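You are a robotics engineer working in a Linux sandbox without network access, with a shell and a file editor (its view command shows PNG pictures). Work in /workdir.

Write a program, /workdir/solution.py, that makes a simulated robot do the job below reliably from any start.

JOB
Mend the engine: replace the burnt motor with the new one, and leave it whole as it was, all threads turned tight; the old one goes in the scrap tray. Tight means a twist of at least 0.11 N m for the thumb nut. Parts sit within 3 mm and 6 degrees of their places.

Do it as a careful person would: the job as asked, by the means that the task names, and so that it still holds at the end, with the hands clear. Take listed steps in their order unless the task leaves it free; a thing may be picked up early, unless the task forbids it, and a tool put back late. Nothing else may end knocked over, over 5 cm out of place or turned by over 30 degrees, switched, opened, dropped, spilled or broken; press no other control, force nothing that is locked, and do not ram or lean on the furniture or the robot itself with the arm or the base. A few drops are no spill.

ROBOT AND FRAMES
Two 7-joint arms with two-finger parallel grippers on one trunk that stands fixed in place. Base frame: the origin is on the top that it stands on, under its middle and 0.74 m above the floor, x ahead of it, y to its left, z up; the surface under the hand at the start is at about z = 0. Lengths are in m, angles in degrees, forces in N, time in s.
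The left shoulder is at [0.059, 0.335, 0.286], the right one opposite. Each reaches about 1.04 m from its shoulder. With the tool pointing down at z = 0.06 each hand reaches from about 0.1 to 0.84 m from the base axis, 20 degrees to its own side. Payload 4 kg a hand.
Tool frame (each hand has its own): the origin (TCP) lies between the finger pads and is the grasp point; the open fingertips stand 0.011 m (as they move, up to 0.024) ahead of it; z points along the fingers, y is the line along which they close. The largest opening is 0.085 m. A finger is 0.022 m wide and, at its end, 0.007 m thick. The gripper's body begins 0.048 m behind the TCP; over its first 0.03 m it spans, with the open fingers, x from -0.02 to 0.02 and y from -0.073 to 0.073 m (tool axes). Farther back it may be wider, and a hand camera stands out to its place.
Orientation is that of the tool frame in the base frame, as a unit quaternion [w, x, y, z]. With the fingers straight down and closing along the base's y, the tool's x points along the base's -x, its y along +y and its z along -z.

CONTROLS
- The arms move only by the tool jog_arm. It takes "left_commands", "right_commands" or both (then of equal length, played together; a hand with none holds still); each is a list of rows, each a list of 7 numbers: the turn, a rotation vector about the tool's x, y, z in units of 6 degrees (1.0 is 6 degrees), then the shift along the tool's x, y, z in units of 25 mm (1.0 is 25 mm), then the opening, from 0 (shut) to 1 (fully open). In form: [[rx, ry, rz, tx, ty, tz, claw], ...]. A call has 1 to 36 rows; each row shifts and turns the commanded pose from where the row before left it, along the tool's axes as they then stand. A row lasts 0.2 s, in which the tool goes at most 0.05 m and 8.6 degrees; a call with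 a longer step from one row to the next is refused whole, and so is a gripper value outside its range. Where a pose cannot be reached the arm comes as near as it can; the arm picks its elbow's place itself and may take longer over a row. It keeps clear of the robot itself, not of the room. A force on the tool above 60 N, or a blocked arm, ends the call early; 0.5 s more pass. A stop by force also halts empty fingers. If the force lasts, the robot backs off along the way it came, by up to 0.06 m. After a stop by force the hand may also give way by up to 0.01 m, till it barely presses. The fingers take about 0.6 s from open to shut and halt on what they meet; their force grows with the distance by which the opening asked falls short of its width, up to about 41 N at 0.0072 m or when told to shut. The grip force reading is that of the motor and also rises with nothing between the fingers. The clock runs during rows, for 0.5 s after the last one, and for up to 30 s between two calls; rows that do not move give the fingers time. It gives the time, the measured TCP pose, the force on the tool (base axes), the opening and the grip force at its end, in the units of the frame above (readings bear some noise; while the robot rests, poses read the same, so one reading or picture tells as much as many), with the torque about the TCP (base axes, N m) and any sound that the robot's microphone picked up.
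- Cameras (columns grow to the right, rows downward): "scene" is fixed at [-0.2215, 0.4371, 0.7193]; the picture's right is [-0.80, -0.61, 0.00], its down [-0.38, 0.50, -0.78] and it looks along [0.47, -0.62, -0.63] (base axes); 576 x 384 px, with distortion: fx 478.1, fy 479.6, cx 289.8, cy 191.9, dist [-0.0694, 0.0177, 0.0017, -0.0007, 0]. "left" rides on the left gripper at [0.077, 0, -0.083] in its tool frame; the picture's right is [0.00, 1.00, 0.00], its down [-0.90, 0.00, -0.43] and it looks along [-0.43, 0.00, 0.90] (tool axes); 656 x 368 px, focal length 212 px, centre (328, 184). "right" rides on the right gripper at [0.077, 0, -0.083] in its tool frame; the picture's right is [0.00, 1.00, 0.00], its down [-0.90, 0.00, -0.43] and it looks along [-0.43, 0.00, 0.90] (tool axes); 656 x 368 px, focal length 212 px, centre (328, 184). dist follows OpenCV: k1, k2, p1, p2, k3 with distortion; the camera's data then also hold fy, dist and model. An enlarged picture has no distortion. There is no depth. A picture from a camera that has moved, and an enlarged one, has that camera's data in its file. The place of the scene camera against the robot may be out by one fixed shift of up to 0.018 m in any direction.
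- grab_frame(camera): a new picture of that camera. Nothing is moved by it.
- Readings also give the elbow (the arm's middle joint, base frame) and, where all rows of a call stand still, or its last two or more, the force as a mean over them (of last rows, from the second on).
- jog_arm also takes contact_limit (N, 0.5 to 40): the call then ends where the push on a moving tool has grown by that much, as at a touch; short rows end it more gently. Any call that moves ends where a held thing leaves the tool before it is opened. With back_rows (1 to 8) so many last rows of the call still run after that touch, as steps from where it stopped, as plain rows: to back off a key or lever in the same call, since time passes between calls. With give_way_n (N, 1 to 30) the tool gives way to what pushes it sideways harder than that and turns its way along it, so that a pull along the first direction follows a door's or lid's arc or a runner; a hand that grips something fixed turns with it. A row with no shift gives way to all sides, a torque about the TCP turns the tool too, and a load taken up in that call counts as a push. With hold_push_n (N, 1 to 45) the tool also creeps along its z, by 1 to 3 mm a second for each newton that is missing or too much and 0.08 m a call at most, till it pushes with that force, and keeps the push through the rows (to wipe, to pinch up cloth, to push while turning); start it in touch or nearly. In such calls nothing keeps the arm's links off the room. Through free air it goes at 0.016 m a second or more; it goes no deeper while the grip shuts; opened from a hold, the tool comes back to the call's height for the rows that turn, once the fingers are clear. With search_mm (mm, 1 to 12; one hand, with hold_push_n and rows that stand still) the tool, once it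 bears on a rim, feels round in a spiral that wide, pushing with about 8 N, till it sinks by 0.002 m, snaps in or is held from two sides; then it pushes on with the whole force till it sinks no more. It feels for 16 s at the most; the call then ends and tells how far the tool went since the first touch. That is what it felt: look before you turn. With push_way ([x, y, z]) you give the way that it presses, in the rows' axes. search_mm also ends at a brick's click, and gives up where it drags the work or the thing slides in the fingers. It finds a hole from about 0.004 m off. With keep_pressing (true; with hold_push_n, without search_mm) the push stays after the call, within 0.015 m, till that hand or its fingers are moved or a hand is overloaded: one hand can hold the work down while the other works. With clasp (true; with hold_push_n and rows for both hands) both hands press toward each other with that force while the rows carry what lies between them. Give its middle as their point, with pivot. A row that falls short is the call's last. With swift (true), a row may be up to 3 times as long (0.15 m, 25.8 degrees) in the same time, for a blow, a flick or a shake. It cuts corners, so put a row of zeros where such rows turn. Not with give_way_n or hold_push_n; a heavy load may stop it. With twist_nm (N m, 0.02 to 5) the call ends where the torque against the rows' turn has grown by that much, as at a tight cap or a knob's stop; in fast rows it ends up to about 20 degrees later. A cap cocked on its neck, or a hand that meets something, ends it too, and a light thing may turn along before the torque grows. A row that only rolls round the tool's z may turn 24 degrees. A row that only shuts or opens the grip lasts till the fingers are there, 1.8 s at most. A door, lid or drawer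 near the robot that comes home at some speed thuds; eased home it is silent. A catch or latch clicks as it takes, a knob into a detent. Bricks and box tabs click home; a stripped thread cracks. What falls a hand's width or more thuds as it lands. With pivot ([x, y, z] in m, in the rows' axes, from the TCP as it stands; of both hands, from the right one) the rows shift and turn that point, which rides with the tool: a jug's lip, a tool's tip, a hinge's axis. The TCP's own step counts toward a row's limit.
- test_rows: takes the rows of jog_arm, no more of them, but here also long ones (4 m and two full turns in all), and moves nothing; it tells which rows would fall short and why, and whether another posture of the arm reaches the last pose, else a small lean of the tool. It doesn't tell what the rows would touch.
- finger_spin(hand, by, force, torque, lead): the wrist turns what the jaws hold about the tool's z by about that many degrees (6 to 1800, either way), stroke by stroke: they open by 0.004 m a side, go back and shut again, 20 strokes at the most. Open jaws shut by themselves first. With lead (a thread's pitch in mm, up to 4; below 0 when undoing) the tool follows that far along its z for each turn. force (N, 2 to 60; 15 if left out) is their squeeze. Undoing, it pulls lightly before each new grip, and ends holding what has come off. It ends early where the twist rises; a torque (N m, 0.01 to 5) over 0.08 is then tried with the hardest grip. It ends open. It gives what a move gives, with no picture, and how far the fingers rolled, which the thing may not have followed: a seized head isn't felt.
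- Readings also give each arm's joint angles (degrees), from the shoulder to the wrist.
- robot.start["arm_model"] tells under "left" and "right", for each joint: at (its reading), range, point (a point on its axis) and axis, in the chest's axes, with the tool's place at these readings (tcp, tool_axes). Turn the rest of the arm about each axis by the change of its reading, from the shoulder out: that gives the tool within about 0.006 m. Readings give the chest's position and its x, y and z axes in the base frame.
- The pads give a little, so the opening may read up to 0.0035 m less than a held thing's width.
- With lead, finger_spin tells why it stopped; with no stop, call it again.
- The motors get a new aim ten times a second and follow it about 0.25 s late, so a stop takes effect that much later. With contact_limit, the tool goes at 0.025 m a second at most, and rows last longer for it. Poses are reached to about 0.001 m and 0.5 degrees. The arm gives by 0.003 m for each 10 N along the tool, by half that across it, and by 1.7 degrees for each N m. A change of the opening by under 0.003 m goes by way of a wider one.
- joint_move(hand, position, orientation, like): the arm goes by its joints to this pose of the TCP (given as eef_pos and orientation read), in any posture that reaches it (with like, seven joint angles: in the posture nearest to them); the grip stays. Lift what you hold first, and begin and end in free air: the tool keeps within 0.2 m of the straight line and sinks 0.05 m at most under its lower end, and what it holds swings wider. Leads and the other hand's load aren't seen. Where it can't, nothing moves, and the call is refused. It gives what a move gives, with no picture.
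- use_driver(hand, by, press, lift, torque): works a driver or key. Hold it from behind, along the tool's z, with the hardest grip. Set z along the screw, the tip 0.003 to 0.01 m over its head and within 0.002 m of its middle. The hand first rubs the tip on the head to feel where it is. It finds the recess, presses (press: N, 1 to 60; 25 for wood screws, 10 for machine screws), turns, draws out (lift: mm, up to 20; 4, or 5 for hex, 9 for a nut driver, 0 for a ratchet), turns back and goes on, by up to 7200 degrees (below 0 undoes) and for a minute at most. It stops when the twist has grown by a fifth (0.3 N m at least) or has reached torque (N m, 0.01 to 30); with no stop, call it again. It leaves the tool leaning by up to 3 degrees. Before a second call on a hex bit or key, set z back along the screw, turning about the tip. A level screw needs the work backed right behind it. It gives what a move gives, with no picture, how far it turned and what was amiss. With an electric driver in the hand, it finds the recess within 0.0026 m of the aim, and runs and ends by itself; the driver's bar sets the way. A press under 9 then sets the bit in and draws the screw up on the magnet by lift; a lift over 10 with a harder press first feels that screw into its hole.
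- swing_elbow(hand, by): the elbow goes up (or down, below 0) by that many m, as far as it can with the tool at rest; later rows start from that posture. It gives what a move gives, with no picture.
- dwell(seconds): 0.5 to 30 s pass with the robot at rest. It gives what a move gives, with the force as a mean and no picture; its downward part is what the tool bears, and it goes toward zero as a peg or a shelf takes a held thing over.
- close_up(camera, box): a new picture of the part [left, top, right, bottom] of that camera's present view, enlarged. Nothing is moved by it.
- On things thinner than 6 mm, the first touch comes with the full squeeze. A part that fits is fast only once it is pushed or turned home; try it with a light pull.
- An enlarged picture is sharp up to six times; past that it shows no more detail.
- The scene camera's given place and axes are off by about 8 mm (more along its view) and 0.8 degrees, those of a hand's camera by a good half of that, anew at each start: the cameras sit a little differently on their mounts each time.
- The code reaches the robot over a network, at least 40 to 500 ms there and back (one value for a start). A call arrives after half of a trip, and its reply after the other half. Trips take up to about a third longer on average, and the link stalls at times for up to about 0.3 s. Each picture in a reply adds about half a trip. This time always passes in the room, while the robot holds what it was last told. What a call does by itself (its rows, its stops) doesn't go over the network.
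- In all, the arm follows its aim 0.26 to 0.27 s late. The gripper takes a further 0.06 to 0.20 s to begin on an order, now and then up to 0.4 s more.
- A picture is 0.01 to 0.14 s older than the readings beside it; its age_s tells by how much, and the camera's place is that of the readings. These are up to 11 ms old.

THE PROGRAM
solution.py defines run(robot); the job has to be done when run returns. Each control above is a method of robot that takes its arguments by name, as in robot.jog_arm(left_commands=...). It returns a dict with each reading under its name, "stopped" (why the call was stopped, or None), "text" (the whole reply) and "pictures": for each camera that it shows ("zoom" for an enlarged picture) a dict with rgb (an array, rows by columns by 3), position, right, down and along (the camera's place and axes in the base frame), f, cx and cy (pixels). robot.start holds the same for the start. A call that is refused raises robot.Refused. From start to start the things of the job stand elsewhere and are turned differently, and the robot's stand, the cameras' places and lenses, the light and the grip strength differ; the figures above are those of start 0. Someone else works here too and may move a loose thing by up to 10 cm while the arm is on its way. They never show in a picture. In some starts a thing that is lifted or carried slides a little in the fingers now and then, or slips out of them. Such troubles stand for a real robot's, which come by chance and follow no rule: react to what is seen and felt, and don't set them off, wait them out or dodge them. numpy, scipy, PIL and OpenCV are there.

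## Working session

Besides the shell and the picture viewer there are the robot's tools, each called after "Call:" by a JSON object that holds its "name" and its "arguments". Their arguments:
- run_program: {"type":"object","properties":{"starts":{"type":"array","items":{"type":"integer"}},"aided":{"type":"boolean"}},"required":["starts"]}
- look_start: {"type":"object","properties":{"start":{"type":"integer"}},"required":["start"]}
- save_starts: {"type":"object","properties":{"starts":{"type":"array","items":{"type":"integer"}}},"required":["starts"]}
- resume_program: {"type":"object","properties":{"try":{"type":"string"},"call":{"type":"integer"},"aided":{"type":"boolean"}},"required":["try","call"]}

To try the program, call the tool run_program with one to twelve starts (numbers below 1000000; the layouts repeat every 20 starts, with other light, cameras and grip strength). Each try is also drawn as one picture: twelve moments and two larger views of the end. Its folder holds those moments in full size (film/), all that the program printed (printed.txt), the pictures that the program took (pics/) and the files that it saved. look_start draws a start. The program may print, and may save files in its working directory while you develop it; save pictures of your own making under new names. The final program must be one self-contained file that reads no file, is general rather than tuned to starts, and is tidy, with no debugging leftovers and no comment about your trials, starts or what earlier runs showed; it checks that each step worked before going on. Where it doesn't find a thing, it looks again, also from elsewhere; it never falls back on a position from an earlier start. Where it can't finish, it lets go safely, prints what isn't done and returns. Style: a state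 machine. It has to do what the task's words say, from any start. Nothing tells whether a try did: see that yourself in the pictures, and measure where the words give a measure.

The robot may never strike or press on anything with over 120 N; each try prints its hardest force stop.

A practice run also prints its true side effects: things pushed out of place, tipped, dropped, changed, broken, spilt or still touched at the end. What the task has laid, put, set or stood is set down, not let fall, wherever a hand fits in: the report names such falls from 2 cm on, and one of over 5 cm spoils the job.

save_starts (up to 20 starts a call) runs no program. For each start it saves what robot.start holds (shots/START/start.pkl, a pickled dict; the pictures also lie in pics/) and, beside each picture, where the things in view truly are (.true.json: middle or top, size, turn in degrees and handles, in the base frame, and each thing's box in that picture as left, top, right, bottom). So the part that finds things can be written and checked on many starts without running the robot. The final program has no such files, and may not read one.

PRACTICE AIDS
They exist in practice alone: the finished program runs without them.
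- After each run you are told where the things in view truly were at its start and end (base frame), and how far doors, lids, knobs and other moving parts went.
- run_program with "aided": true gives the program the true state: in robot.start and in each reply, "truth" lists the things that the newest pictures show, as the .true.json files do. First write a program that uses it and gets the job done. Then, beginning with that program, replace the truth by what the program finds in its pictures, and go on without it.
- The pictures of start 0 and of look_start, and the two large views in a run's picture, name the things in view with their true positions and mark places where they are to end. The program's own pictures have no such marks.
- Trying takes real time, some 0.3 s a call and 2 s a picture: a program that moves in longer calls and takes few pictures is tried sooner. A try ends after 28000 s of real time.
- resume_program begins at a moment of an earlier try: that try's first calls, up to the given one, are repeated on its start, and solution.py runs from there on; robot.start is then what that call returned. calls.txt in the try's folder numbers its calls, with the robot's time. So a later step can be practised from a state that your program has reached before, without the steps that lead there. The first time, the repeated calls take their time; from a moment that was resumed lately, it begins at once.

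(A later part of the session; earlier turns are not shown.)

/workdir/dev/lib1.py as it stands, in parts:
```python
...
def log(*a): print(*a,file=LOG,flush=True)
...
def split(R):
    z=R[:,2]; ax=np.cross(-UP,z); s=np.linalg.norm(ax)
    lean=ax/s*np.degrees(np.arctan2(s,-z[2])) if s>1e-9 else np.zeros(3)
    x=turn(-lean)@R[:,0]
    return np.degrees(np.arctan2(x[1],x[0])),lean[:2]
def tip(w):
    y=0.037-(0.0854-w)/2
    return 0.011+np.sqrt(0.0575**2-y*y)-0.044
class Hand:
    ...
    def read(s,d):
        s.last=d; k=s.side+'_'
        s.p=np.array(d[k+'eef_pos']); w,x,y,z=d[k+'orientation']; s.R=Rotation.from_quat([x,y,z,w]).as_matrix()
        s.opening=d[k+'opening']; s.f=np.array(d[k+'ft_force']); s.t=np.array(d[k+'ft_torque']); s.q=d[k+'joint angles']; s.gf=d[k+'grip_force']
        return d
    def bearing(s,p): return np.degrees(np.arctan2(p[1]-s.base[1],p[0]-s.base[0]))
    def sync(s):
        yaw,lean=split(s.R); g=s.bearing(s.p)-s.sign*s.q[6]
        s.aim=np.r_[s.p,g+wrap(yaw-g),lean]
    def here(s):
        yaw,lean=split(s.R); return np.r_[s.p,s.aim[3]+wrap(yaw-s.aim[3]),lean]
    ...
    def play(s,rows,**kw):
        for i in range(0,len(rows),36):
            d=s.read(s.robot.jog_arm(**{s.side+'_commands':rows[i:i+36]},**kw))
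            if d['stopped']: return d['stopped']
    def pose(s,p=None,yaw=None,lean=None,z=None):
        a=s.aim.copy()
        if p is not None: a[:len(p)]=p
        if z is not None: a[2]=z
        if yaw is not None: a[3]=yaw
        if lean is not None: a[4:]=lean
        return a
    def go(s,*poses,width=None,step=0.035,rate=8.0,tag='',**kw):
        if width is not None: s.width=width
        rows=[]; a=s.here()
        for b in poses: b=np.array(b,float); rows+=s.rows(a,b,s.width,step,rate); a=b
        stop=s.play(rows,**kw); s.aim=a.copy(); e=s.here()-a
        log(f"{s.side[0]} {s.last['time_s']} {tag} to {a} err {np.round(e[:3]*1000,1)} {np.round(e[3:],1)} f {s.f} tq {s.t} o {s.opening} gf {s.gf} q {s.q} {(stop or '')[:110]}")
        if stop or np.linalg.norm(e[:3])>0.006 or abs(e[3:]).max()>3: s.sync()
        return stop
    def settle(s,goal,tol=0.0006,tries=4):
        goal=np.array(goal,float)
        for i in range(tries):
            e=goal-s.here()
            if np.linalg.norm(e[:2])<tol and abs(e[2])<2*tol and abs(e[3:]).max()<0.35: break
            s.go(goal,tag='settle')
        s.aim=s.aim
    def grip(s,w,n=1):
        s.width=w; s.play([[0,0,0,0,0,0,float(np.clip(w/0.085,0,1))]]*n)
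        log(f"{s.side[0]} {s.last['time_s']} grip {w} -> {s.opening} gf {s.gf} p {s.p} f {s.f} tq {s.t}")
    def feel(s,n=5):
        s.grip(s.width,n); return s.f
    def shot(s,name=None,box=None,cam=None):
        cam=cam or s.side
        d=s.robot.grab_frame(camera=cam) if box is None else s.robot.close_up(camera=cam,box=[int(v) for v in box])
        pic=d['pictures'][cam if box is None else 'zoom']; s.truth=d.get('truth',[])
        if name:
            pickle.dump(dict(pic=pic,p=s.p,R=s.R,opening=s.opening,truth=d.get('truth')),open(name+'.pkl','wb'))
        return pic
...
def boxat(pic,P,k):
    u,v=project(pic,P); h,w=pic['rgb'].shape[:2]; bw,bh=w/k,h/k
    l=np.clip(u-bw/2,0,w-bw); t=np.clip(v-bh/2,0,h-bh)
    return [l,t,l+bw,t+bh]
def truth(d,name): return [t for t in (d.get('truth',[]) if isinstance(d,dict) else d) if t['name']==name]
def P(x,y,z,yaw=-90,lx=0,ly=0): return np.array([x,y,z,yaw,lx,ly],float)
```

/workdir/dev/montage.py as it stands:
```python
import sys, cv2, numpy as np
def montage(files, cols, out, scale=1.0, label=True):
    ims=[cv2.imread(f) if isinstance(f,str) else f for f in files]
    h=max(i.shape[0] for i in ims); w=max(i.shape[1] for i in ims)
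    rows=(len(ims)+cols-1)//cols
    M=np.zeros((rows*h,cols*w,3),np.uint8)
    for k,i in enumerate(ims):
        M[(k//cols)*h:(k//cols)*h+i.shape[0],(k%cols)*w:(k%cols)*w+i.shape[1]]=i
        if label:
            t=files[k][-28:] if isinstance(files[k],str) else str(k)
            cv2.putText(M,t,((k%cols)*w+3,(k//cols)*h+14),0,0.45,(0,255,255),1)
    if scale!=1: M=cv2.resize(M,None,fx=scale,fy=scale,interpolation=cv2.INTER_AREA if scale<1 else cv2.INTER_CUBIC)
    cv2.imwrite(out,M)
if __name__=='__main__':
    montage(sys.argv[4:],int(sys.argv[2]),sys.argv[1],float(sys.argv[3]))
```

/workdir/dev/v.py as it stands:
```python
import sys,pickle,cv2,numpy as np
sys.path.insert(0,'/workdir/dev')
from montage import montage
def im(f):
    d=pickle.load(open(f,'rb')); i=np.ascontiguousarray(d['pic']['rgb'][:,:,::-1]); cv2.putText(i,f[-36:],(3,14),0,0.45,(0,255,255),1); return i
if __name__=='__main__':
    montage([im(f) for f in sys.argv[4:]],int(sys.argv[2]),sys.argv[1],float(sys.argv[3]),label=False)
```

```bash
cd /workdir/runs/009_start12; grep -v "^     \(thumb\|burnt\|engine body\|circuit\)" log.txt | sed -e 's/ q \[[^]]*\]//' -e 's/  */ /g' | cut -c1-235
```

```text
l 527.0 to [ 0.3423 0.0503 0.16 -126. 0. 0. ] err [ 0.4 -1.6 -2.8] [-0.1 -0.2 0.3] f [0.5 0.1 0.1] tq [-0.01 -0.01 0. ] o 0.0403 gf 0.1 
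l 528.5 to [ 0.3423 0.0503 0.16 -126. 0. 0. ] err [-0.8 0.3 -0.6] [-0.1 -0.1 0.1] f [0.1 0.3 0. ] tq [0. 0.02 0.01] o 0.0403 gf 0.1 
l 529.6 to [ 0.3205 0.0204 0.16 -126. 0. 0. ] err [-0.4 -0.6 0.9] [-0.1 0.4 -0.3] f [0.7 0.7 0.1] tq [0. 0.03 0.03] o 0.0403 gf 0.1 
l 530.9 to [ 0.3205 0.0204 0.07 -126. 0. 0. ] err [-0.1 0.2 0.7] [ 0.1 -0.2 0. ] f [0.1 1.1 0.4] tq [-0.07 -0.02 0.01] o 0.0403 gf 0.1 
l 532.8 to [ 0.3205 0.0204 0.16 -126. 0. 0. ] err [ 1.5 2.3 -0.5] [ 0.1 -0.3 -0.2] f [ 0.7 0.3 -1.3] tq [0. 0. 0.04] o 0.0403 gf 0.1 
l 533.9 to [ 0.297 -0.012 0.16 -126. 0. 0. ] err [-0.9 0.4 -0.8] [0.1 0.2 0.4] f [-0.7 0.4 -0.9] tq [ 0. -0.01 0.03] o 0.0403 gf 0.0 
l 535.3 to [ 0.297 -0.012 0.07 -126. 0. 0. ] err [1.9 1. 1.8] [ 0.1 0.1 -0.4] f [-0.1 -0.1 -0.1] tq [-0.01 0. 0. ] o 0.0403 gf 0.1 
l 537.1 to [ 0.297 -0.012 0.16 -126. 0. 0. ] err [-1.1 -2.2 0.4] [ 0. -0.2 0.2] f [-0.1 -0.1 -0.6] tq [0. 0.03 0. ] o 0.0403 gf 0.1 
l 538.7 to [ 0.297 -0.012 0.0622 -126. 0. 0. ] err [-0.3 -1.1 -1.7] [-0.4 0.1 -0.2] f [-0.6 -0.1 -0.2] tq [-0.01 -0.01 -0.03] o 0.0403 gf 0.0 
l 539.6 settle to [ 0.297 -0.012 0.0622 -126. 0. 0. ] err [ 0.4 -0.3 0.8] [ 0.2 0.1 -0.2] f [ 0.7 -0.2 -0.2] tq [ 0.01 0.02 -0.02] o 0.0403 gf 0.0 
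l 541.6 to [ 0.297 -0.012 0.0322 -126. 0. 0. ] err [-0.8 -0.2 -1. ] [ 0.1 -0.2 0.2] f [0.1 0.1 0.4] tq [ 0.02 -0.01 0. ] o 0.0403 gf 0.0 
l 542.5 settle to [ 0.297 -0.012 0.0322 -126. 0. 0. ] err [ 0.9 -0.3 1.2] [ 0.1 -0.3 0.1] f [-0.4 0.1 -0.7] tq [ 0.01 -0.01 0. ] o 0.0403 gf 0.1 
l 543.4 settle to [ 0.297 -0.012 0.0322 -126. 0. 0. ] err [ 0.2 0.3 -0.3] [0.1 0.5 0.1] f [ 0.4 -0.1 -0.2] tq [-0.02 -0.01 -0.02] o 0.0403 gf 0.1 
l 544.7 grip 0 -> 0.024 gf 31.1 p [ 0.2973 -0.0117 0.032 ] f [-1.2 0.6 2.8] tq [-0.03 -0.02 0.01]
l 546.0 grip 0 -> 0.024 gf 31.5 p [ 0.2973 -0.0118 0.032 ] f [-0.8 1.3 1.7] tq [-0.06 0.01 0.04]
OFF [ 0.0003 0.0002 -0.0002 -0.2549 0.4102 -0.049 ]
l 547.5 to [ 0.297 -0.012 0.0622 -126. 0. 0. ] err [-0.6 0. -0.3] [-0.1 0. 0.4] f [ 0.8 0.1 -1.4] tq [0. 0.02 0.01] o 0.024 gf 32.0 
 new motor [0.296, -0.012, 0.043] [0.064, 0.024, 0.026] -126.0 1 [0.029, 0.056]
 motor clamp [0.363, 0.432, 0.008] [0.112, 0.024, 0.015] -94.0 0 [0.0, 0.015]
 ballast block [0.6, 0.36, 0.006] [0.116, 0.034, 0.012] -90.0 0 [0.0, 0.012]
 engine chassis [0.18, -0.05, 0.062] [0.226, 0.056, 0.106] -89.0 0 [0.009, 0.115]
l 550.8 to [ 0.18 -0.08 0.17 -90. 0. 0. ] err [-1. 1. 0.8] [ 0.3 0.1 -0.2] f [0.1 0.6 0.1] tq [ 0.02 -0.01 -0.01] o 0.024 gf 31.4 
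l 552.1 to [ 0.18 -0.08 0.087 -89.5 0. 0. ] err [-0.4 0.2 0.4] [-0.3 0.1 -0.2] f [ 1. -0.4 -1.2] tq [-0.01 -0.01 -0.01] o 0.024 gf 32.2 
l 553.9 LOWER to [ 0.18 -0.08 0.071 -89.5 0. 0. ] err [0.4 0.2 6.8] [ 0.1 -0.2 0.2] f [ 0. -0.6 -0.5] tq [ 0. 0.01 -0.01] o 0.024 gf 31.5 stopped in row 5 (left hand): the force on the tool changed by as much as was asked; the commande
l 555.3 grip 0 -> 0.024 gf 31.3 p [ 0.1805 -0.08 0.0775] f [-2. 1.8 0.7] tq [ 0.05 0.04 -0.06]
expected 0.07499999999999998
 new motor [0.18, -0.08, 0.058] [0.064, 0.024, 0.026] -89.0 0 [0.045, 0.072]
 motor clamp [0.363, 0.432, 0.008] [0.112, 0.024, 0.015] -94.0 0 [0.0, 0.015]
 ballast block [0.6, 0.36, 0.006] [0.116, 0.034, 0.012] -90.0 0 [0.0, 0.012]
 engine chassis [0.18, -0.05, 0.062] [0.226, 0.056, 0.106] -89.0 0 [0.009, 0.115]
l 556.7 grip 0.04 -> 0.0399 gf 0.1 p [ 0.1815 -0.0809 0.0777] f [-0.3 0. -0.1] tq [-0.02 -0.02 -0.01]
l 558.1 to [ 0.1804 -0.0798 0.15 -89.3517 -0.2445 0.2417] err [ 0.6 -0.4 0. ] [-0.2 -0.1 0.1] f [ 0.5 -0.1 0.6] tq [0.03 0. 0.01] o 0.0399 gf 0.1 
l 559.2 to [ 0.18 -0.021 0.15 -90. 0. 0. ] err [-0.3 1.7 -2.6] [ 0.5 -0.2 -0.4] f [ 0.3 -0.1 0.3] tq [-0.02 -0.01 0.02] o 0.0399 gf 0.1 
 new motor [0.18, -0.08, 0.056] [0.064, 0.024, 0.026] -89.0 0 [0.043, 0.069]
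 motor clamp [0.363, 0.432, 0.008] [0.112, 0.024, 0.015] -94.0 0 [0.0, 0.015]
 ballast block [0.6, 0.36, 0.006] [0.116, 0.034, 0.012] -90.0 0 [0.0, 0.012]
 engine chassis [0.18, -0.05, 0.062] [0.226, 0.056, 0.106] -89.0 0 [0.009, 0.115]
l 564.1 to [ 0.363 0.432 0.2 -90. 0. 0. ] err [ 0.6 -0.6 4.5] [0. 0.3 0.2] f [-0.7 0. 0.1] tq [0.01 0.01 0. ] o 0.0399 gf 0.0 
l 566.1 to [ 0.363 0.432 0.0612 -90. 0. 0. ] err [ 0. -0.1 -0.9] [0. 0.2 0.1] f [-0.1 0.2 0.5] tq [0. 0.01 0.01] o 0.0399 gf 0.1 
l 567.9 to [ 0.363 0.432 0.0312 -90. 0. 0. ] err [ 0.1 -0.1 -0.6] [ 0. -0.1 -0.4] f [-0.6 -0.5 0.7] tq [ 0. -0.04 0.06] o 0.0399 gf 0.0 
l 568.8 settle to [ 0.363 0.432 0.0312 -90. 0. 0. ] err [ 0. -0.2 0.5] [ 0. -0.1 0.4] f [-0.7 0.1 0.8] tq [ 0.04 -0.06 -0.02] o 0.0399 gf 0.0 
l 569.7 settle to [ 0.363 0.432 0.0312 -90. 0. 0. ] err [0.5 0. 0.5] [ 0. -0.2 -0.3] f [-0.8 0.4 0.9] tq [-0.01 -0.03 -0.02] o 0.0399 gf 0.1 
l 570.8 grip 0 -> 0.0238 gf 32.0 p [0.3638 0.4318 0.0317] f [ 0.1 -0.5 0.2] tq [ 0.03 0. -0.01]
l 572.1 grip 0 -> 0.0238 gf 32.2 p [0.3638 0.4318 0.0317] f [ 1. -0.3 0.8] tq [0. 0.04 0.01]
OFF [ 0.0008 -0.0002 0.0005 0. 0. -0.1621]
l 573.4 to [ 0.363 0.432 0.0612 -90. 0. 0. ] err [-0.6 0.1 -0.7] [ 0. -0.1 -0.2] f [-0.5 0.6 -0.3] tq [0.01 0.01 0.04] o 0.0238 gf 32.1 
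 new motor [0.18, -0.08, 0.056] [0.064, 0.024, 0.026] -89.0 0 [0.043, 0.069]
 motor clamp [0.362, 0.433, 0.036] [0.112, 0.024, 0.015] -89.0 0 [0.029, 0.044]
 ballast block [0.6, 0.36, 0.006] [0.116, 0.034, 0.012] -90.0 0 [0.0, 0.012]
l 578.8 to [ 0.18 -0.081 0.2 -90. 0. 0. ] err [-1.9 -0.5 1.1] [-0.1 0.2 0.2] f [ 0. 0. -1.2] tq [-0.01 -0.03 -0.01] o 0.0238 gf 32.0 
TRIAL 0 0 tips at 0.1467 seat 0.0907
l 579.9 to [ 0.1808 -0.0812 0.1517 -89.5 0. 0. ] err [0.2 0.7 1.1] [-0. -0. 0.2] f [1. 0.3 0.7] tq [-0.02 0. 0.01] o 0.0238 gf 31.7 
l 580.8 settle to [ 0.1808 -0.0812 0.1517 -89.5 0. 0. ] err [ 0.4 0.9 -0.4] [-0. -0. 0.2] f [-0.2 0.7 -0.3] tq [-0.03 0. 0. ] o 0.0238 gf 31.2 
l 581.7 settle to [ 0.1808 -0.0812 0.1517 -89.5 0. 0. ] err [ 0.3 -1. 0.4] [-0.2 -0.3 -0.2] f [-0.4 -0.4 1.2] tq [ 0.02 -0.03 0.02] o 0.0238 gf 31.8 
l 582.6 settle to [ 0.1808 -0.0812 0.1517 -89.5 0. 0. ] err [-0.4 -0.1 0.3] [-0. -0. 0.2] f [-0.7 0. 0. ] tq [-0.02 -0.02 0. ] o 0.0238 gf 32.4 
l 584.7 LOWER to [ 0.1808 -0.0812 0.1317 -89.5 0. 0. ] err [-0.2 0.4 -1.9] [ 0.1 0.2 -0.2] f [-0.3 -0.7 0.7] tq [-0.04 0.02 -0.07] o 0.0238 gf 32.1 
l 586.2 grip 0 -> 0.0238 gf 31.9 p [ 0.1808 -0.0809 0.1299] f [-1. -0.2 0. ] tq [-0.02 0.03 -0.04]
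 new motor [0.18, -0.08, 0.056] [0.064, 0.024, 0.026] -89.0 0 [0.043, 0.069]
 motor clamp [0.181, -0.08, 0.106] [0.112, 0.024, 0.015] -89.0 0 [0.098, 0.114]
 ballast block [0.6, 0.36, 0.006] [0.116, 0.034, 0.012] -90.0 0 [0.0, 0.012]
 engine chassis [0.18, -0.05, 0.062] [0.226, 0.056, 0.106] -89.0 0 [0.009, 0.115]
l 587.9 HOME to [ 0.1808 -0.0812 0.0867 -89.5 0. 0. ] err [-0.1 0.3 39. ] [ 0.1 0.1 -0.2] f [-0.4 -0.5 0.3] tq [-0.03 0.02 -0.04] o 0.0238 gf 32.1 stopped in row 4 (left hand): the force on the tool changed by as much as was asked; the
l 589.4 grip 0 -> 0.0238 gf 32.2 p [ 0.1807 -0.0808 0.1258] f [ 0.2 -3.7 -1.4] tq [-0.04 0.03 0. ]
l 590.5 grip 0.04 -> 0.0403 gf 0.0 p [ 0.181 -0.0802 0.1255] f [-0.6 0. 0.9] tq [-0.02 0. 0.01]
l 591.4 to [ 0.1807 -0.0809 0.15 -89.3517 0.0824 -0.2427] err [-0.2 -0.2 0.4] [ 0. -0.2 0.1] f [0.6 0.3 0.1] tq [0.06 0.04 0.02] o 0.0403 gf 0.0 
l 592.5 to [ 0.18 -0.021 0.15 -90. 0. 0. ] err [ 1.3 1.2 -0.6] [-0.2 0.3 -0. ] f [-0.3 0.5 -0.3] tq [-0.01 0.02 -0.02] o 0.0403 gf 0.1 
 motor clamp [0.181, -0.08, 0.102] [0.112, 0.024, 0.015] -89.0 0 [0.094, 0.109]
 ballast block [0.6, 0.36, 0.006] [0.116, 0.034, 0.012] -90.0 0 [0.0, 0.012]
 engine chassis [0.18, -0.05, 0.062] [0.226, 0.056, 0.106] -89.0 0 [0.009, 0.115]
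l 598.4 to [ 0.6 0.36 0.2 -90. 0. 0. ] err [ 0.3 -0.1 0.6] [ 0.2 -0.2 -0. ] f [ 1. 0.1 -0.4] tq [0.01 0.07 0.01] o 0.0403 gf 0.1 
l 600.4 to [ 0.6 0.36 0.0554 -90. 0. 0. ] err [-1.2 -1. 2.4] [-0.2 0.3 -0.2] f [ 0.2 -0.4 -0.1] tq [ 0.09 -0.02 -0.02] o 0.0497 gf 0.0 
l 601.3 settle to [ 0.6 0.36 0.0554 -90. 0. 0. ] err [-0.2 0.6 -1.3] [ 0. -0.2 0.3] f [ 0.1 -0.1 0.6] tq [ 0.01 0. -0.01] o 0.0497 gf 0.1 
l 603.1 to [ 0.6 0.36 0.0254 -90. 0. 0. ] err [-0.2 0. -0.2] [ 0. 0.2 -0. ] f [-0.4 -0.2 0.2] tq [0. 0.02 0.03] o 0.0497 gf 0.1 
l 605.0 grip 0 -> 0.034 gf 32.0 p [0.5999 0.36 0.0254] f [-0.8 1. 1.8] tq [-0.27 -0.1 0. ]
l 606.2 grip 0 -> 0.034 gf 31.3 p [0.5998 0.3599 0.0253] f [ 1. -1.3 -0.2] tq [ 0.12 0.04 -0.01]
OFF [-0.0002 -0.0001 -0.0001 0. 0.1621 -0.1621]
l 607.8 to [ 0.6 0.36 0.0554 -90. 0. 0. ] err [ 0. -0.3 0.3] [ 0. 0.2 -0.2] f [ 0.1 0.2 -3.3] tq [-0.01 0.01 0. ] o 0.034 gf 32.2 
 motor clamp [0.181, -0.08, 0.102] [0.112, 0.024, 0.015] -89.0 0 [0.094, 0.109]
 ballast block [0.6, 0.36, 0.036] [0.116, 0.034, 0.012] -90.0 0 [0.03, 0.042]
l 614.5 to [ 0.18 -0.081 0.2 -90. 0. 0. ] err [0.2 0.7 2.6] [ 0. -0.1 0.1] f [ 0.9 -0.6 -3.6] tq [ 0. -0.03 -0.01] o 0.034 gf 32.0 
TRIAL 0.003 0 tips at 0.1403 seat 0.0993
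l 615.6 to [ 0.1828 -0.0811 0.1453 -89.5 0. 0. ] err [ 0.9 -1.2 0.5] [-0.1 -0.2 -0. ] f [ 0.1 0.7 -3. ] tq [-0.02 0.01 0.01] o 0.034 gf 31.7 
l 616.5 settle to [ 0.1828 -0.0811 0.1453 -89.5 0. 0. ] err [ 0.3 -0. 0.5] [-0. -0.2 -0. ] f [-0.1 -0.4 -3. ] tq [0.02 0.03 0.03] o 0.034 gf 32.2 
l 617.9 LOWER to [ 0.1828 -0.0811 0.1253 -89.5 0. 0. ] err [-0.2 0.6 15.2] [-0. -0.1 0.1] f [-0.1 0.8 -3.1] tq [ 0.04 -0.02 -0.01] o 0.034 gf 31.8 stopped in row 4 (left hand): the force on the tool changed by as much as was asked; the
l 619.4 grip 0 -> 0.034 gf 31.7 p [ 0.1839 -0.0807 0.1407] f [-0.1 0.7 -2.4] tq [0. 0.02 0.02]
 motor clamp [0.181, -0.08, 0.102] [0.112, 0.024, 0.015] -89.0 0 [0.094, 0.109]
 ballast block [0.184, -0.081, 0.121] [0.116, 0.034, 0.012] -90.0 0 [0.115, 0.127]
 engine chassis [0.18, -0.05, 0.062] [0.226, 0.056, 0.106] -89.0 0 [0.009, 0.115]
l 620.8 to [ 0.1826 -0.0805 0.1453 -89.5138 -0.0814 0.0807] err [-0.2 -0.4 0.4] [ 0. -0.1 -0.1] f [ 0. 0.1 -2.3] tq [ 0. 0.02 -0.01] o 0.034 gf 31.9 
TRIAL 0.0018 0 tips at 0.1403 seat 0.0993
l 621.7 to [ 0.1816 -0.0811 0.1453 -89.5 0. 0. ] err [-0.7 0.6 -0.3] [-0.1 -0.2 -0. ] f [-0.6 -0.9 -2.8] tq [ 0.01 0.03 -0.02] o 0.034 gf 32.4 
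l 622.6 settle to [ 0.1816 -0.0811 0.1453 -89.5 0. 0. ] err [-0.1 -0.3 -0.2] [0.5 0.6 0. ] f [-0.3 -0.2 -3.3] tq [0. 0.03 0. ] o 0.034 gf 31.7 
l 623.5 settle to [ 0.1816 -0.0811 0.1453 -89.5 0. 0. ] err [ 0.2 -0.2 0.3] [-0. -0.2 -0. ] f [-0.5 0.5 -2.9] tq [ 0.02 -0.03 0.02] o 0.034 gf 32.1 
l 625.0 LOWER to [ 0.1816 -0.0811 0.1253 -89.5 0. 0. ] err [ 0.7 0.7 15.1] [-0. -0.1 0.1] f [ 0.1 0.6 -2.5] tq [-0.05 0.01 -0.01] o 0.034 gf 31.5 stopped in row 4 (left hand): the force on the tool changed by as much as was asked; the 
l 626.5 grip 0 -> 0.034 gf 32.0 p [ 0.1823 -0.0805 0.1405] f [-1. -0.9 -2.3] tq [0.01 0. 0.03]
 motor clamp [0.181, -0.08, 0.102] [0.112, 0.024, 0.015] -89.0 0 [0.094, 0.109]
 ballast block [0.182, -0.081, 0.121] [0.116, 0.034, 0.012] -90.0 0 [0.115, 0.127]
 engine chassis [0.18, -0.05, 0.062] [0.226, 0.056, 0.106] -89.0 0 [0.009, 0.115]
l 627.9 to [ 0.1823 -0.0804 0.1453 -89.5138 -0.0814 0.0807] err [-0.2 0.4 -0.7] [ 0. -0.2 -0. ] f [-0.1 -0.5 -3.4] tq [ 0. -0.02 -0.02] o 0.034 gf 31.6 
TRIAL 0 0.003 tips at 0.1403 seat 0.0993
l 628.8 to [ 0.1798 -0.0781 0.1453 -89.5 0. 0. ] err [-1.4 0.3 -0.8] [-0.1 -0.2 -0. ] f [ 0.2 -0.2 -3.5] tq [ 0.01 -0.01 -0.03] o 0.034 gf 31.7 
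l 629.7 settle to [ 0.1798 -0.0781 0.1453 -89.5 0. 0. ] err [ 0.4 -0.6 0.6] [-0. -0.1 0.1] f [-0.6 0.3 -3.2] tq [-0.03 0.02 -0.02] o 0.034 gf 31.9 
l 630.6 settle to [ 0.1798 -0.0781 0.1453 -89.5 0. 0. ] err [ 0.2 -0.7 0.7] [-0.1 0.2 -0.3] f [-0.7 -0.1 -2.7] tq [-0.02 0. -0.01] o 0.034 gf 31.7 
l 631.5 settle to [ 0.1798 -0.0781 0.1453 -89.5 0. 0. ] err [-0.3 0.8 -0.5] [-0. -0.1 0.1] f [ 0. -0.6 -3.7] tq [0.02 0. 0. ] o 0.034 gf 31.3 
l 632.4 settle to [ 0.1798 -0.0781 0.1453 -89.5 0. 0. ] err [ 0.6 -0.4 -0.2] [-0. -0.1 0.1] f [ 0. -0.4 -2.5] tq [ 0. 0.01 -0.03] o 0.034 gf 31.5 
l 633.9 LOWER to [ 0.1798 -0.0781 0.1253 -89.5 0. 0. ] err [ 1.1 1. 15.2] [-0. -0.1 0.1] f [ 0.5 0.2 -2.9] tq [ 0.01 0.03 -0.02] o 0.034 gf 31.8 stopped in row 4 (left hand): the force on the tool changed by as much as was asked; the c
l 635.4 grip 0 -> 0.034 gf 32.0 p [ 0.1799 -0.0779 0.1405] f [-1.4 -0.3 -2.9] tq [0. 0.04 0.01]
 motor clamp [0.181, -0.08, 0.102] [0.112, 0.024, 0.015] -89.0 0 [0.094, 0.109]
 ballast block [0.18, -0.078, 0.121] [0.116, 0.034, 0.012] -90.0 0 [0.115, 0.127]
 engine chassis [0.18, -0.05, 0.062] [0.226, 0.056, 0.106] -89.0 0 [0.009, 0.115]
l 636.8 to [ 0.1809 -0.0771 0.1453 -89.5138 -0.0814 0.0807] err [ 0.3 -0.3 0.6] [ 0. -0.2 -0. ] f [ 1. -0.4 -2.4] tq [0.04 0. 0. ] o 0.034 gf 31.6 
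TRIAL 0 0.0018 tips at 0.1403 seat 0.0993
l 637.6 to [ 0.1798 -0.0793 0.1453 -89.5 0. 0. ] err [ 0.3 -0.3 -0.8] [-0.2 0.6 0. ] f [-0.4 0.2 -2.3] tq [ 0.02 -0.02 0.03] o 0.034 gf 31.7 
l 638.5 settle to [ 0.1798 -0.0793 0.1453 -89.5 0. 0. ] err [ 0.2 0.7 -0.1] [ 0.4 -0.2 0.1] f [-0.2 0.6 -2.6] tq [ 0. -0.04 0.02] o 0.034 gf 31.8 
l 639.5 settle to [ 0.1798 -0.0793 0.1453 -89.5 0. 0. ] err [-0.1 0.5 0.3] [-0. -0.2 -0. ] f [ 0.6 0.1 -3.7] tq [0.02 0.03 0.02] o 0.034 gf 31.5 
l 640.5 settle to [ 0.1798 -0.0793 0.1453 -89.5 0. 0. ] err [ 0.5 -1.1 0.7] [-0.1 0. -0.3] f [-0.5 -0.8 -2.1] tq [ 0.03 -0.02 0.01] o 0.034 gf 32.7 
l 641.4 settle to [ 0.1798 -0.0793 0.1453 -89.5 0. 0. ] err [-0.7 0.8 -0.7] [-0. 0.2 0.4] f [ 0.5 0.8 -3.1] tq [-0.01 -0.02 0.03] o 0.034 gf 32.0 
l 642.8 LOWER to [ 0.1798 -0.0793 0.1253 -89.5 0. 0. ] err [-0.4 0.7 15.1] [-0. 0.2 0.4] f [-0.3 -0.2 -3.7] tq [-0.01 -0.02 0.01] o 0.034 gf 32.0 stopped in row 3 (left hand): the force on the tool changed by as much as was asked; the 
l 644.3 grip 0 -> 0.034 gf 32.0 p [ 0.1794 -0.0787 0.1405] f [ 0.6 -0.2 -2.4] tq [-0.01 0. -0.02]
 motor clamp [0.181, -0.08, 0.102] [0.112, 0.024, 0.015] -89.0 0 [0.094, 0.109]
 ballast block [0.179, -0.079, 0.121] [0.116, 0.034, 0.012] -90.0 0 [0.115, 0.127]
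 engine chassis [0.18, -0.05, 0.062] [0.226, 0.056, 0.106] -89.0 0 [0.009, 0.115]
l 645.6 to [ 0.1794 -0.0786 0.1453 -89.5138 0.2414 0.4062] err [ 0. -0.6 0.2] [0. 0. 0.] f [ 0.6 0.1 -2.9] tq [ 0.02 -0.04 -0.02] o 0.034 gf 31.9 
TRIAL 0 0 tips at 0.1403 seat 0.0993
l 646.5 to [ 0.1798 -0.0811 0.1453 -89.5 0. 0. ] err [-0.2 -0. -0.2] [-0. -0.1 -0.6] f [ 0. 0.7 -3. ] tq [-0.01 0.04 0. ] o 0.034 gf 32.0 
l 647.5 settle to [ 0.1798 -0.0811 0.1453 -89.5 0. 0. ] err [-0.5 -0.1 0. ] [-0. -0. 0.2] f [ 0.1 0.7 -3.3] tq [-0.02 -0.01 -0.01] o 0.034 gf 31.6 
l 648.3 settle to [ 0.1798 -0.0811 0.1453 -89.5 0. 0. ] err [0.1 0.6 0.1] [-0. -0. 0.2] f [-0.1 0.5 -2.2] tq [-0.06 0.02 0. ] o 0.034 gf 31.3 
l 649.2 settle to [ 0.1798 -0.0811 0.1453 -89.5 0. 0. ] err [ 0.8 -0.3 0. ] [-0. -0. 0.2] f [-0.8 0. -3.4] tq [-0.01 0.02 0.01] o 0.034 gf 31.8 
l 650.2 settle to [ 0.1798 -0.0811 0.1453 -89.5 0. 0. ] err [ 0.8 -0.3 0.1] [-0. -0. 0.2] f [-0.3 0.1 -2.8] tq [-0.01 0.04 0.03] o 0.034 gf 32.2 
l 652.0 LOWER to [ 0.1798 -0.0811 0.1253 -89.5 0. 0. ] err [-0.3 0.2 9.2] [-0. 0.1 -0.2] f [-0.4 0.1 -2.3] tq [0.04 0.02 0.02] o 0.034 gf 31.6 stopped in row 5 (left hand): the force on the tool changed by as much as was asked; the com
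l 653.5 grip 0 -> 0.034 gf 31.9 p [ 0.1796 -0.0811 0.1346] f [ 0.6 0. -4.1] tq [ 0.03 -0.02 0.02]
 motor clamp [0.181, -0.08, 0.102] [0.112, 0.024, 0.015] -89.0 0 [0.094, 0.109]
 ballast block [0.18, -0.081, 0.115] [0.116, 0.034, 0.012] -89.0 0 [0.109, 0.121]
 engine chassis [0.18, -0.05, 0.062] [0.226, 0.056, 0.106] -89.0 0 [0.009, 0.115]
l 655.0 HOME to [ 0.1795 -0.0809 0.0953 -89.5138 0.0821 -0.2428] err [ 0.1 -0.2 39.1] [ 0. -0.1 0.1] f [-0.2 -0.2 -2.1] tq [-0.02 -0.01 0.03] o 0.034 gf 31.6 stopped in row 3 (left hand): the force on the tool changed by as much as was
l 656.5 grip 0 -> 0.034 gf 32.2 p [ 0.1796 -0.0812 0.1345] f [-0.1 -0.6 -1.8] tq [0.02 0. 0.03]
l 657.6 grip 0.05 -> 0.0504 gf 0.0 p [ 0.1796 -0.0812 0.1347] f [-0.9 -0.5 -0.8] tq [-0.02 -0.01 -0.01]
l 658.5 to [ 0.1796 -0.0811 0.15 -89.5138 0.0007 -0.1621] err [-0.1 0.1 0.4] [ 0. -0.1 -0.1] f [ 0.3 -0.4 -0.1] tq [ 0.05 0.01 -0.01] o 0.0504 gf 0.1 
l 659.6 to [ 0.18 -0.021 0.15 -90. 0. 0. ] err [ 0.2 -0.4 -0.6] [ 0. 0. -0.3] f [-0.4 -0.3 -0.2] tq [-0.01 0.03 0.02] o 0.0504 gf 0.1 
 motor clamp [0.181, -0.081, 0.066] [0.112, 0.024, 0.015] -89.0 0 [0.059, 0.074]
 ballast block [0.18, -0.081, 0.08] [0.116, 0.034, 0.012] -89.0 0 [0.074, 0.086]
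 engine chassis [0.18, -0.05, 0.062] [0.226, 0.056, 0.106] -89.0 0 [0.009, 0.115]
l 665.1 to [ 0.519 0.361 0.2 -90. 0. 0. ] err [ 0.7 1.7 -1.4] [ 0. -0.1 0.6] f [-0.5 0.4 0.2] tq [0.01 0.03 0.02] o 0.0504 gf 0.1 
l 667.2 to [ 0.519 0.361 0.0557 -90. 0. 0. ] err [-0.3 -0.2 -0.6] [ 0. 0.1 -0.2] f [0. 0.3 0.4] tq [ 0. -0.01 0. ] o 0.0464 gf 0.2 
l 669.0 to [ 0.519 0.361 0.0257 -90. 0. 0. ] err [ 0. 0.3 14. ] [ 0. 0.1 -0.1] f [ 0.2 -0.4 0.7] tq [0.03 0. 0.01] o 0.0468 gf 0.1 stopped in row 1 (left hand): the force on the tool changed by as much as was asked; the commanded pose 
```

```bash
cd /workdir/runs/009_start12; ls *.pkl; python3 ../../dev/v.py /workdir/dev/m1.png 3 1 new0.pkl new1.pkl new2.pkl new_heldz.pkl seated_held.pkl seated.pkl motor_on0_0.pkl motor_home.pkl balla_home.pkl ../008_start12/clamp_scene.pkl ../008_start12/clamp_out_obl.pkl ../008_start12/all_scene.pkl
```

```text
balla_held2.pkl
balla_home.pkl
balla_on0_0.pkl
balla_on0_18.pkl
balla_on0_30.pkl
balla_on18_0.pkl
balla_on30_0.pkl
motor_held2.pkl
motor_home.pkl
motor_on0_0.pkl
new0.pkl
new1.pkl
new2.pkl
new_held2.pkl
new_heldz.pkl
seated.pkl
seated_held.pkl
```

View /workdir/dev/m1.png

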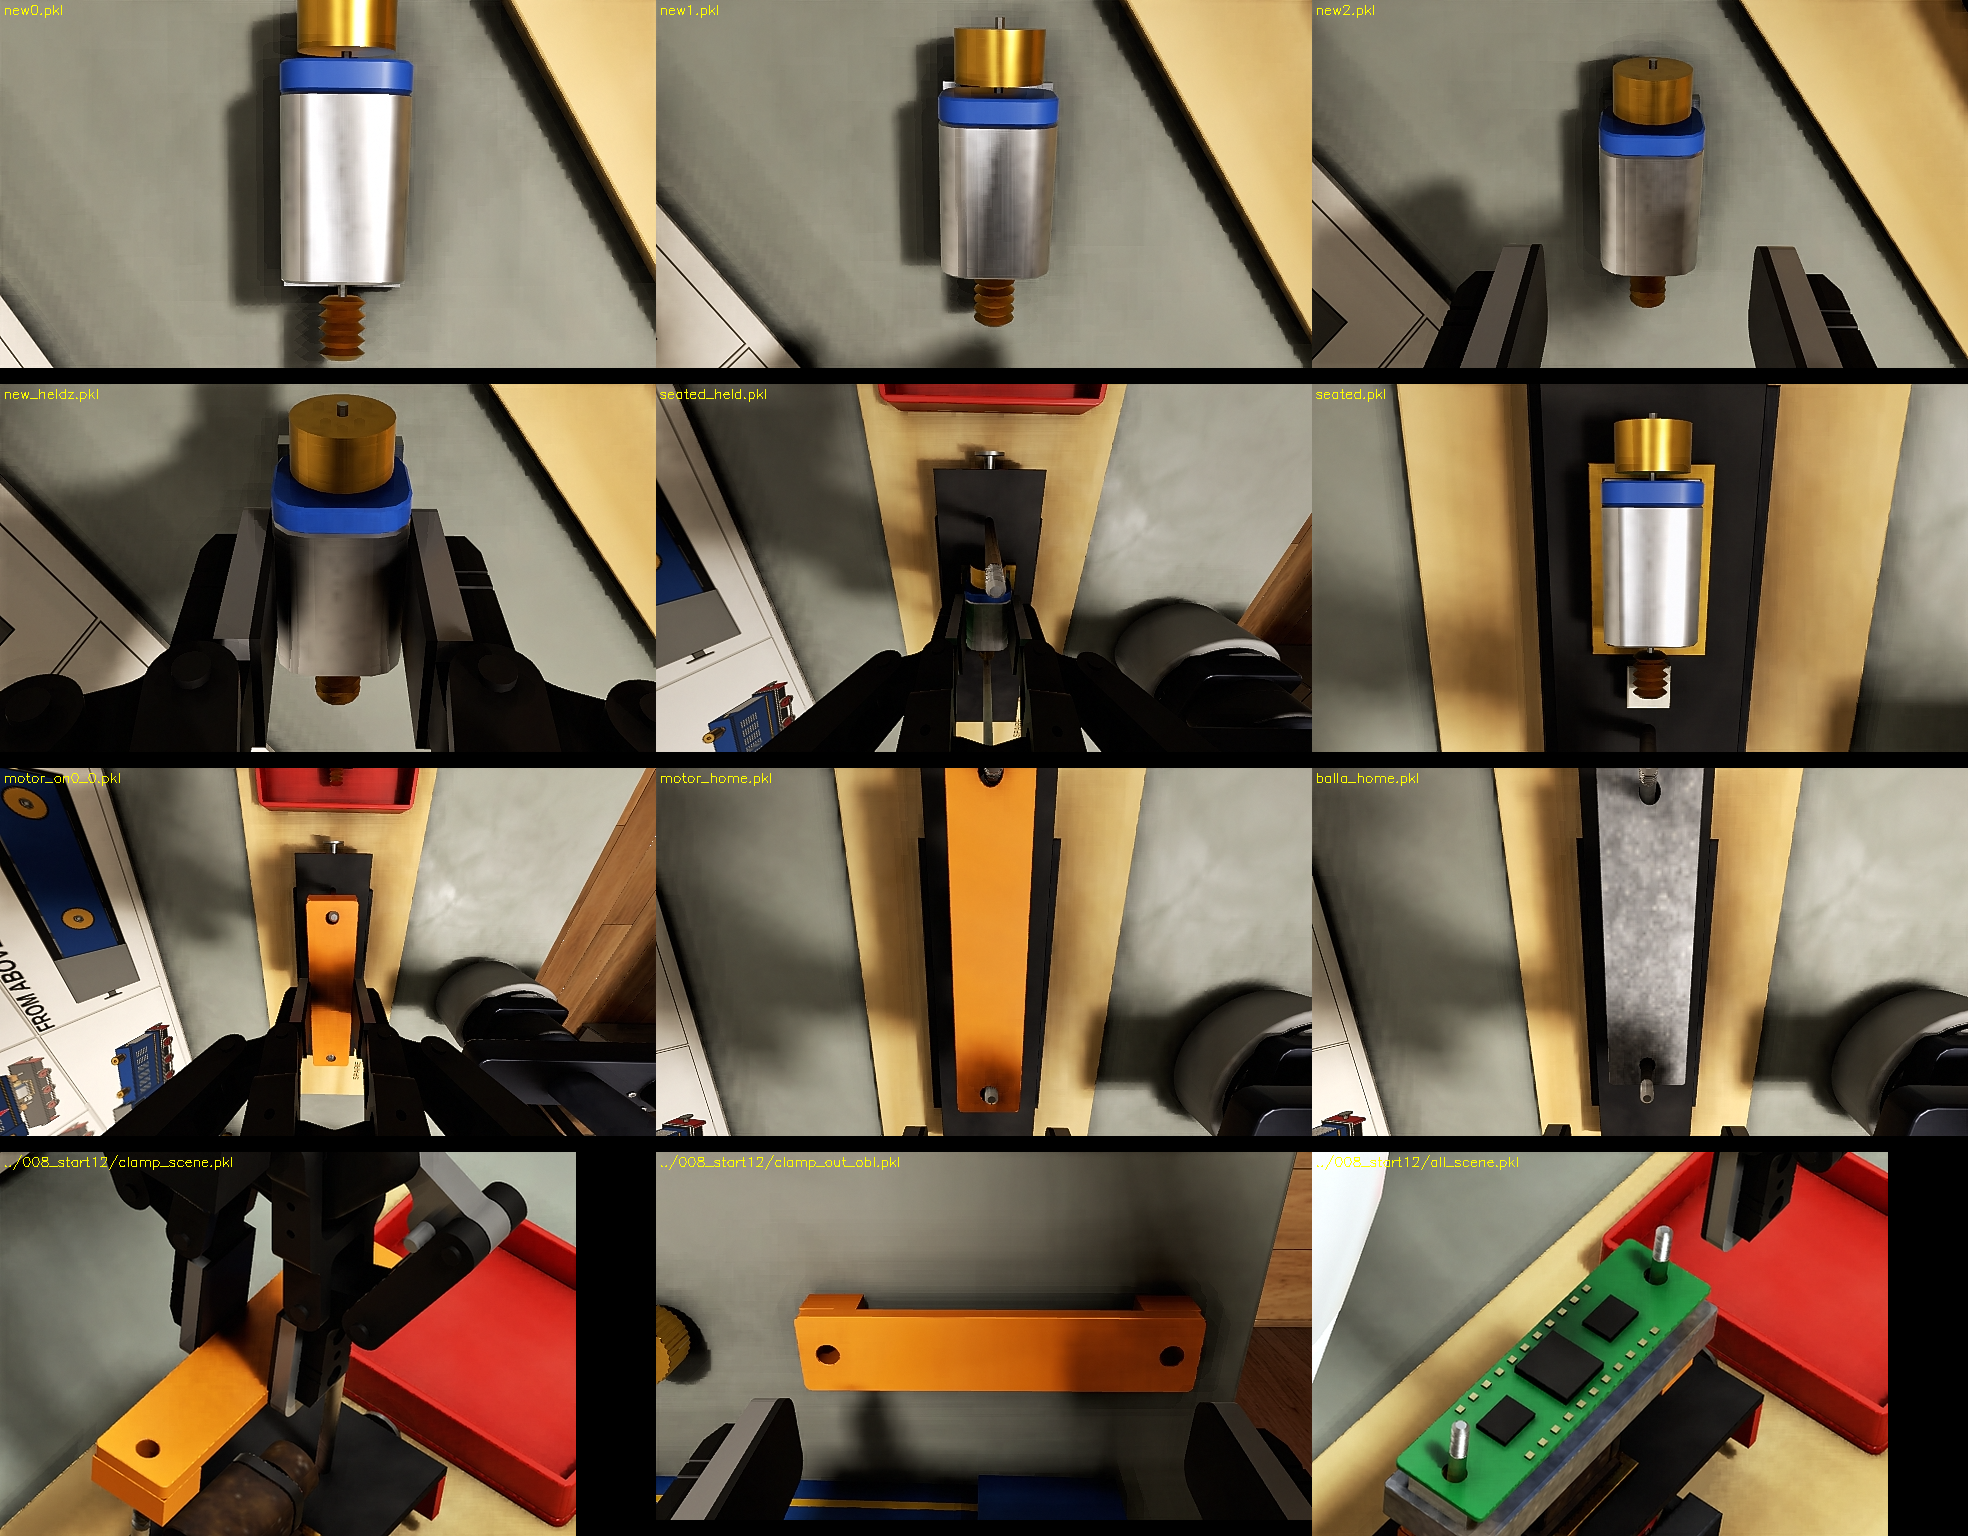

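```bash
cd /workdir; cat > dev/e8.py <<'E'
def tr(L,name,near=None):
    L.shot(); t=truth(L.truth,name)
    return t[0] if near is None else min(t,key=lambda t:np.hypot(*(np.array(t['centre'][:2])-near)))
def show(L,*names):
    L.shot()
    for n in names:
        for t in truth(L.truth,n): log('    ',*t.values())
def take(L,name,x,y,tipz,w,yaw=-90,extra=0.016):
    z=tipz+tip(w)
    L.go(P(x,y,z+0.03,yaw),width=w+extra); L.settle(P(x,y,z+0.03,yaw),0.001,1)
    if L.go(P(x,y,z,yaw),contact_limit=6): raise SystemExit
    L.settle(P(x,y,z,yaw),0.001,1); L.grip(0); off=L.here()-P(x,y,z,yaw); log('OFF',off)
    L.go(L.pose(z=z+0.03),step=0.01)
    return off
def search(L,mm=3,n=8):
    L.play([[0,0,0,0,0,0,L.width/0.085]]*2,hold_push_n=n,search_mm=mm); L.sync(); log('SEARCH',L.last['time_s'],L.here(),L.f,L.t,(L.last['stopped'] or '')[:300],'|',L.last['text'].split('\n')[0][:400])
def lower(L,goal,z0,name,lim=5):
    L.go(P(goal[0],goal[1],z0,goal[3])); L.settle(P(goal[0],goal[1],z0,goal[3]),0.0006,2)
    for k in range(4):
        s=L.go(L.pose(z=goal[2]-0.004),contact_limit=lim,step=0.003,tag='LOWER')
        log('ABOVE SEAT',L.p[2]-goal[2])
        if L.p[2]<goal[2]+0.001: break
        search(L); log('ABOVE SEAT',L.p[2]-goal[2]); show(L,name,'engine chassis')
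        if L.p[2]<goal[2]+0.001: break
def carry(L,y): L.go(L.pose(z=0.2),P(0.3,L.aim[1],0.2),P(0.27,0.2,0.2),P(0.18,y,0.2))
def fetch(L,x,y): L.go(L.pose(z=0.2),P(0.27,0.2,0.2),P(0.3,y,0.2),P(x,y,0.2))
def say(L,tag): log(tag,L.last['time_s'],L.here(),L.f,L.t,L.opening,L.gf,(L.last['stopped'] or '')[:200],'|',L.last['text'].split('\n')[0][:300],{k:v for k,v in L.last.items() if 'sound' in k or 'heard' in k})
def run(robot):
    L=Hand(robot,'left'); y0=-0.05; y=y0-0.031
    c=[0.297,-0.012,0.013]
    L.go(P(c[0],c[1],0.16,-126),width=0.04)
    off=take(L,'new',c[0],c[1],0.008,0.024,-126)
    L.go(L.pose(z=0.17),P(0.18,y+0.001,0.17))
    z=0.051+tip(0.024)+off[2]
    lower(L,P(0.181,y+0.002,z,-89.5),z+0.012,'new motor')
    L.grip(0.04); L.go(L.pose(z=0.15)); show(L,'new motor')
    for name,foot,w,grab,(dx,dy),at in (('motor clamp',0.059,0.024,0.007,(0,0),(0.363,0.432)),('ballast block',0.074,0.034,0.002,(0.002,0),(0.6,0.36)),('circuit board',0.086,0.03,0.002,(0,0.002),(0.519,0.361))):
        if name=='circuit board':
            fetch(L,0.445,0.372); t=tr(L,'engine body'); c=t['centre']; take(L,'body',c[0],c[1]-0.002,0.06-tip(0.042),0.042,t['yaw'],0.012)
            L.go(P(0.425,0.372,0.08)); L.go(L.pose(z=0.055),contact_limit=6); L.grip(0.056); L.go(L.pose(z=0.2),P(*at,0.2))
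        else: fetch(L,*at)
        t=tr(L,name); c=t['centre']
        off=take(L,name[:5],c[0],c[1],grab,w); carry(L,y); z=grab+tip(w)+off[2]
        log('TRIAL',name,dx,dy,'tips at',0.115-foot)
        lower(L,P(0.18+off[0]+dx,y+off[1]+dy,z+foot,-89.5),z+0.120,name)
        L.grip(w+0.016); L.go(L.pose(z=0.15)); show(L,name,'engine chassis')
    fetch(L,0.425,0.372); t=tr(L,'engine body'); c=t['centre']
    L.go(P(c[0],c[1]+0.03,0.16),width=0.064); L.shot('body_top')
    off=take(L,'body',c[0],c[1]-0.002,0.103-0.043-tip(0.042),0.042,t['yaw'],0.022); carry(L,y0); z=0.06+off[2]
    L.shot('body_above')
    lower(L,P(0.18+off[0],y0+off[1],z+0.043,-89.5),z+0.118,'engine body',6); L.shot('body_on')
    L.grip(0.07); L.go(L.pose(z=0.16)); L.go(P(0.18,y0+0.03,0.17)); pic=L.shot(); L.shot('body_home',boxat(pic,[0.18,y,0.11],1.5)); show(L,'engine body','engine chassis')
    for k,(at,ys) in enumerate((((0.362,0.329),y0-0.079),((0.361,0.269),y0+0.017))):
        fetch(L,*at); c=tr(L,'thumb nut',at)['centre']
        off=take(L,'nut',c[0],c[1],0.026-tip(0.022),0.022); pic=L.shot(); L.shot('nut_held%d'%k,boxat(pic,L.p+[0,0,-0.01],4)); carry(L,ys)
        b=L.bearing([0.18,ys]); g=P(0.18,ys,0.146,b+175)
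        L.go(g); L.settle(g,0.0005,3); L.go(L.pose(z=0.128),contact_limit=4,step=0.002); log('nut bottom',L.p[2]-0.026-off[2]); show(L,'thumb nut')
        c=0.015/0.085; o=0.031/0.085
        for i in range(8):
            if i: L.play([[0,0,0,0,0,0,o]]+[[0,0,-360/18/6,0,0,0,o]]*18); g[2]=L.p[2]; L.sync(); L.settle(g,0.0007,1); L.grip(0.015); say(L,'back')
            s=L.play([[0,0,360/24/6,0,0,0.8/24/25,c]]*24,twist_nm=0.08,**(dict(hold_push_n=3) if i<2 else {})); L.width=0.015; say(L,'turn %d'%i)
            if s:
                L.feel(5); say(L,'feel'); show(L,'thumb nut','engine chassis'); 
                if i>3: break
                yaw=L.aim[3]; L.sync(); L.grip(0.031); L.go(L.pose(yaw=b-185))
        L.sync(); L.grip(0.031); g[2]=L.p[2]; g[3]=b+60; L.go(g); L.settle(g,0.0007,2); L.grip(0); L.feel(5); say(L,'regrip')
        if k==0:
            L.read(robot.finger_spin(hand='left',by=90,force=25,torque=0.16,lead=0.8)); log(L.last['text']); L.sync(); L.width=0.031
        else:
            for i in range(16):
                L.play([[0,0,2/6,0,0,0,0]]*2+[[0,0,0,0,0,0,0]]*5); say(L,'tight %d'%i)
            L.sync(); L.grip(0.031)
        L.go(L.pose(z=0.17)); L.go(L.pose(yaw=-90)); show(L,'thumb nut','engine chassis'); L.shot('nut_on%d'%k)
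    print('done')
E
cat dev/lib1.py dev/e8.py > solution.py
```

```text
(no output)
```

Call:
{"name": "resume_program", "arguments": {"try": "008_start12", "call": 260, "aided": true}}

```text
start 12: the program ran to its end; ended at 1012 s after 208 calls; force stops 0; side effects: none; picture: runs/010_start12/film.png
truly, at the start (base frame, m): new motor middle [0.297, -0.012, 0.013], turned -126.0 degrees; engine body middle [0.18, -0.048, 0.085], turned -90.0 degrees; thumb nut middle [0.18, -0.033, 0.114], turned -90.0 degrees; thumb nut middle [0.18, -0.129, 0.114], turned -90.0 degrees; scrap tray inside top [0.18, -0.23, 0.013], turned -90.0 degrees; engine leaflet middle [0.465, -0.019, 0.133], turned -93.0 degrees; blue plug middle [0.426, -0.555, 0.007], turned -90.0 degrees; blue plug middle [0.426, -0.609, 0.007], turned -90.0 degrees; purple plug middle [0.426, -0.661, 0.007], turned -90.0 degrees; blue lead middle [0.301, -0.582, 0.003]; purple plug middle [0.426, -0.715, 0.007], turned -90.0 degrees; purple lead middle [0.301, -0.688, 0.003]; green plug middle [0.427, -0.767, 0.007], turned -90.0 degrees; green plug middle [0.427, -0.821, 0.007], turned -90.0 degrees; green lead middle [0.301, -0.794, 0.003]
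truly, at the end (base frame, m): engine body middle [0.179, -0.048, 0.085], turned -90.0 degrees; thumb nut middle [0.178, -0.128, 0.114], turned -114.0 degrees; thumb nut middle [0.18, -0.032, 0.114], turned -172.0 degrees; burnt motor middle [0.18, -0.23, 0.026], turned -90.0 degrees; scrap tray inside top [0.18, -0.23, 0.013], turned -90.0 degrees; engine chassis middle [0.179, -0.049, 0.062], turned -91.0 degrees; service board middle [0.18, -0.05, 0.011], turned -90.0 degrees; scrap tray middle [0.18, -0.23, 0.019], turned -90.0 degrees; engine leaflet middle [0.465, -0.019, 0.133], turned -93.0 degrees; blue plug middle [0.426, -0.555, 0.007], turned -90.0 degrees; blue plug middle [0.426, -0.609, 0.007], turned -90.0 degrees; blue lead middle [0.301, -0.582, 0.003]; purple plug middle [0.426, -0.661, 0.007], turned -90.0 degrees; purple lead middle [0.301, -0.688, 0.003]; purple plug middle [0.426, -0.715, 0.007], turned -90.0 degrees
done
```

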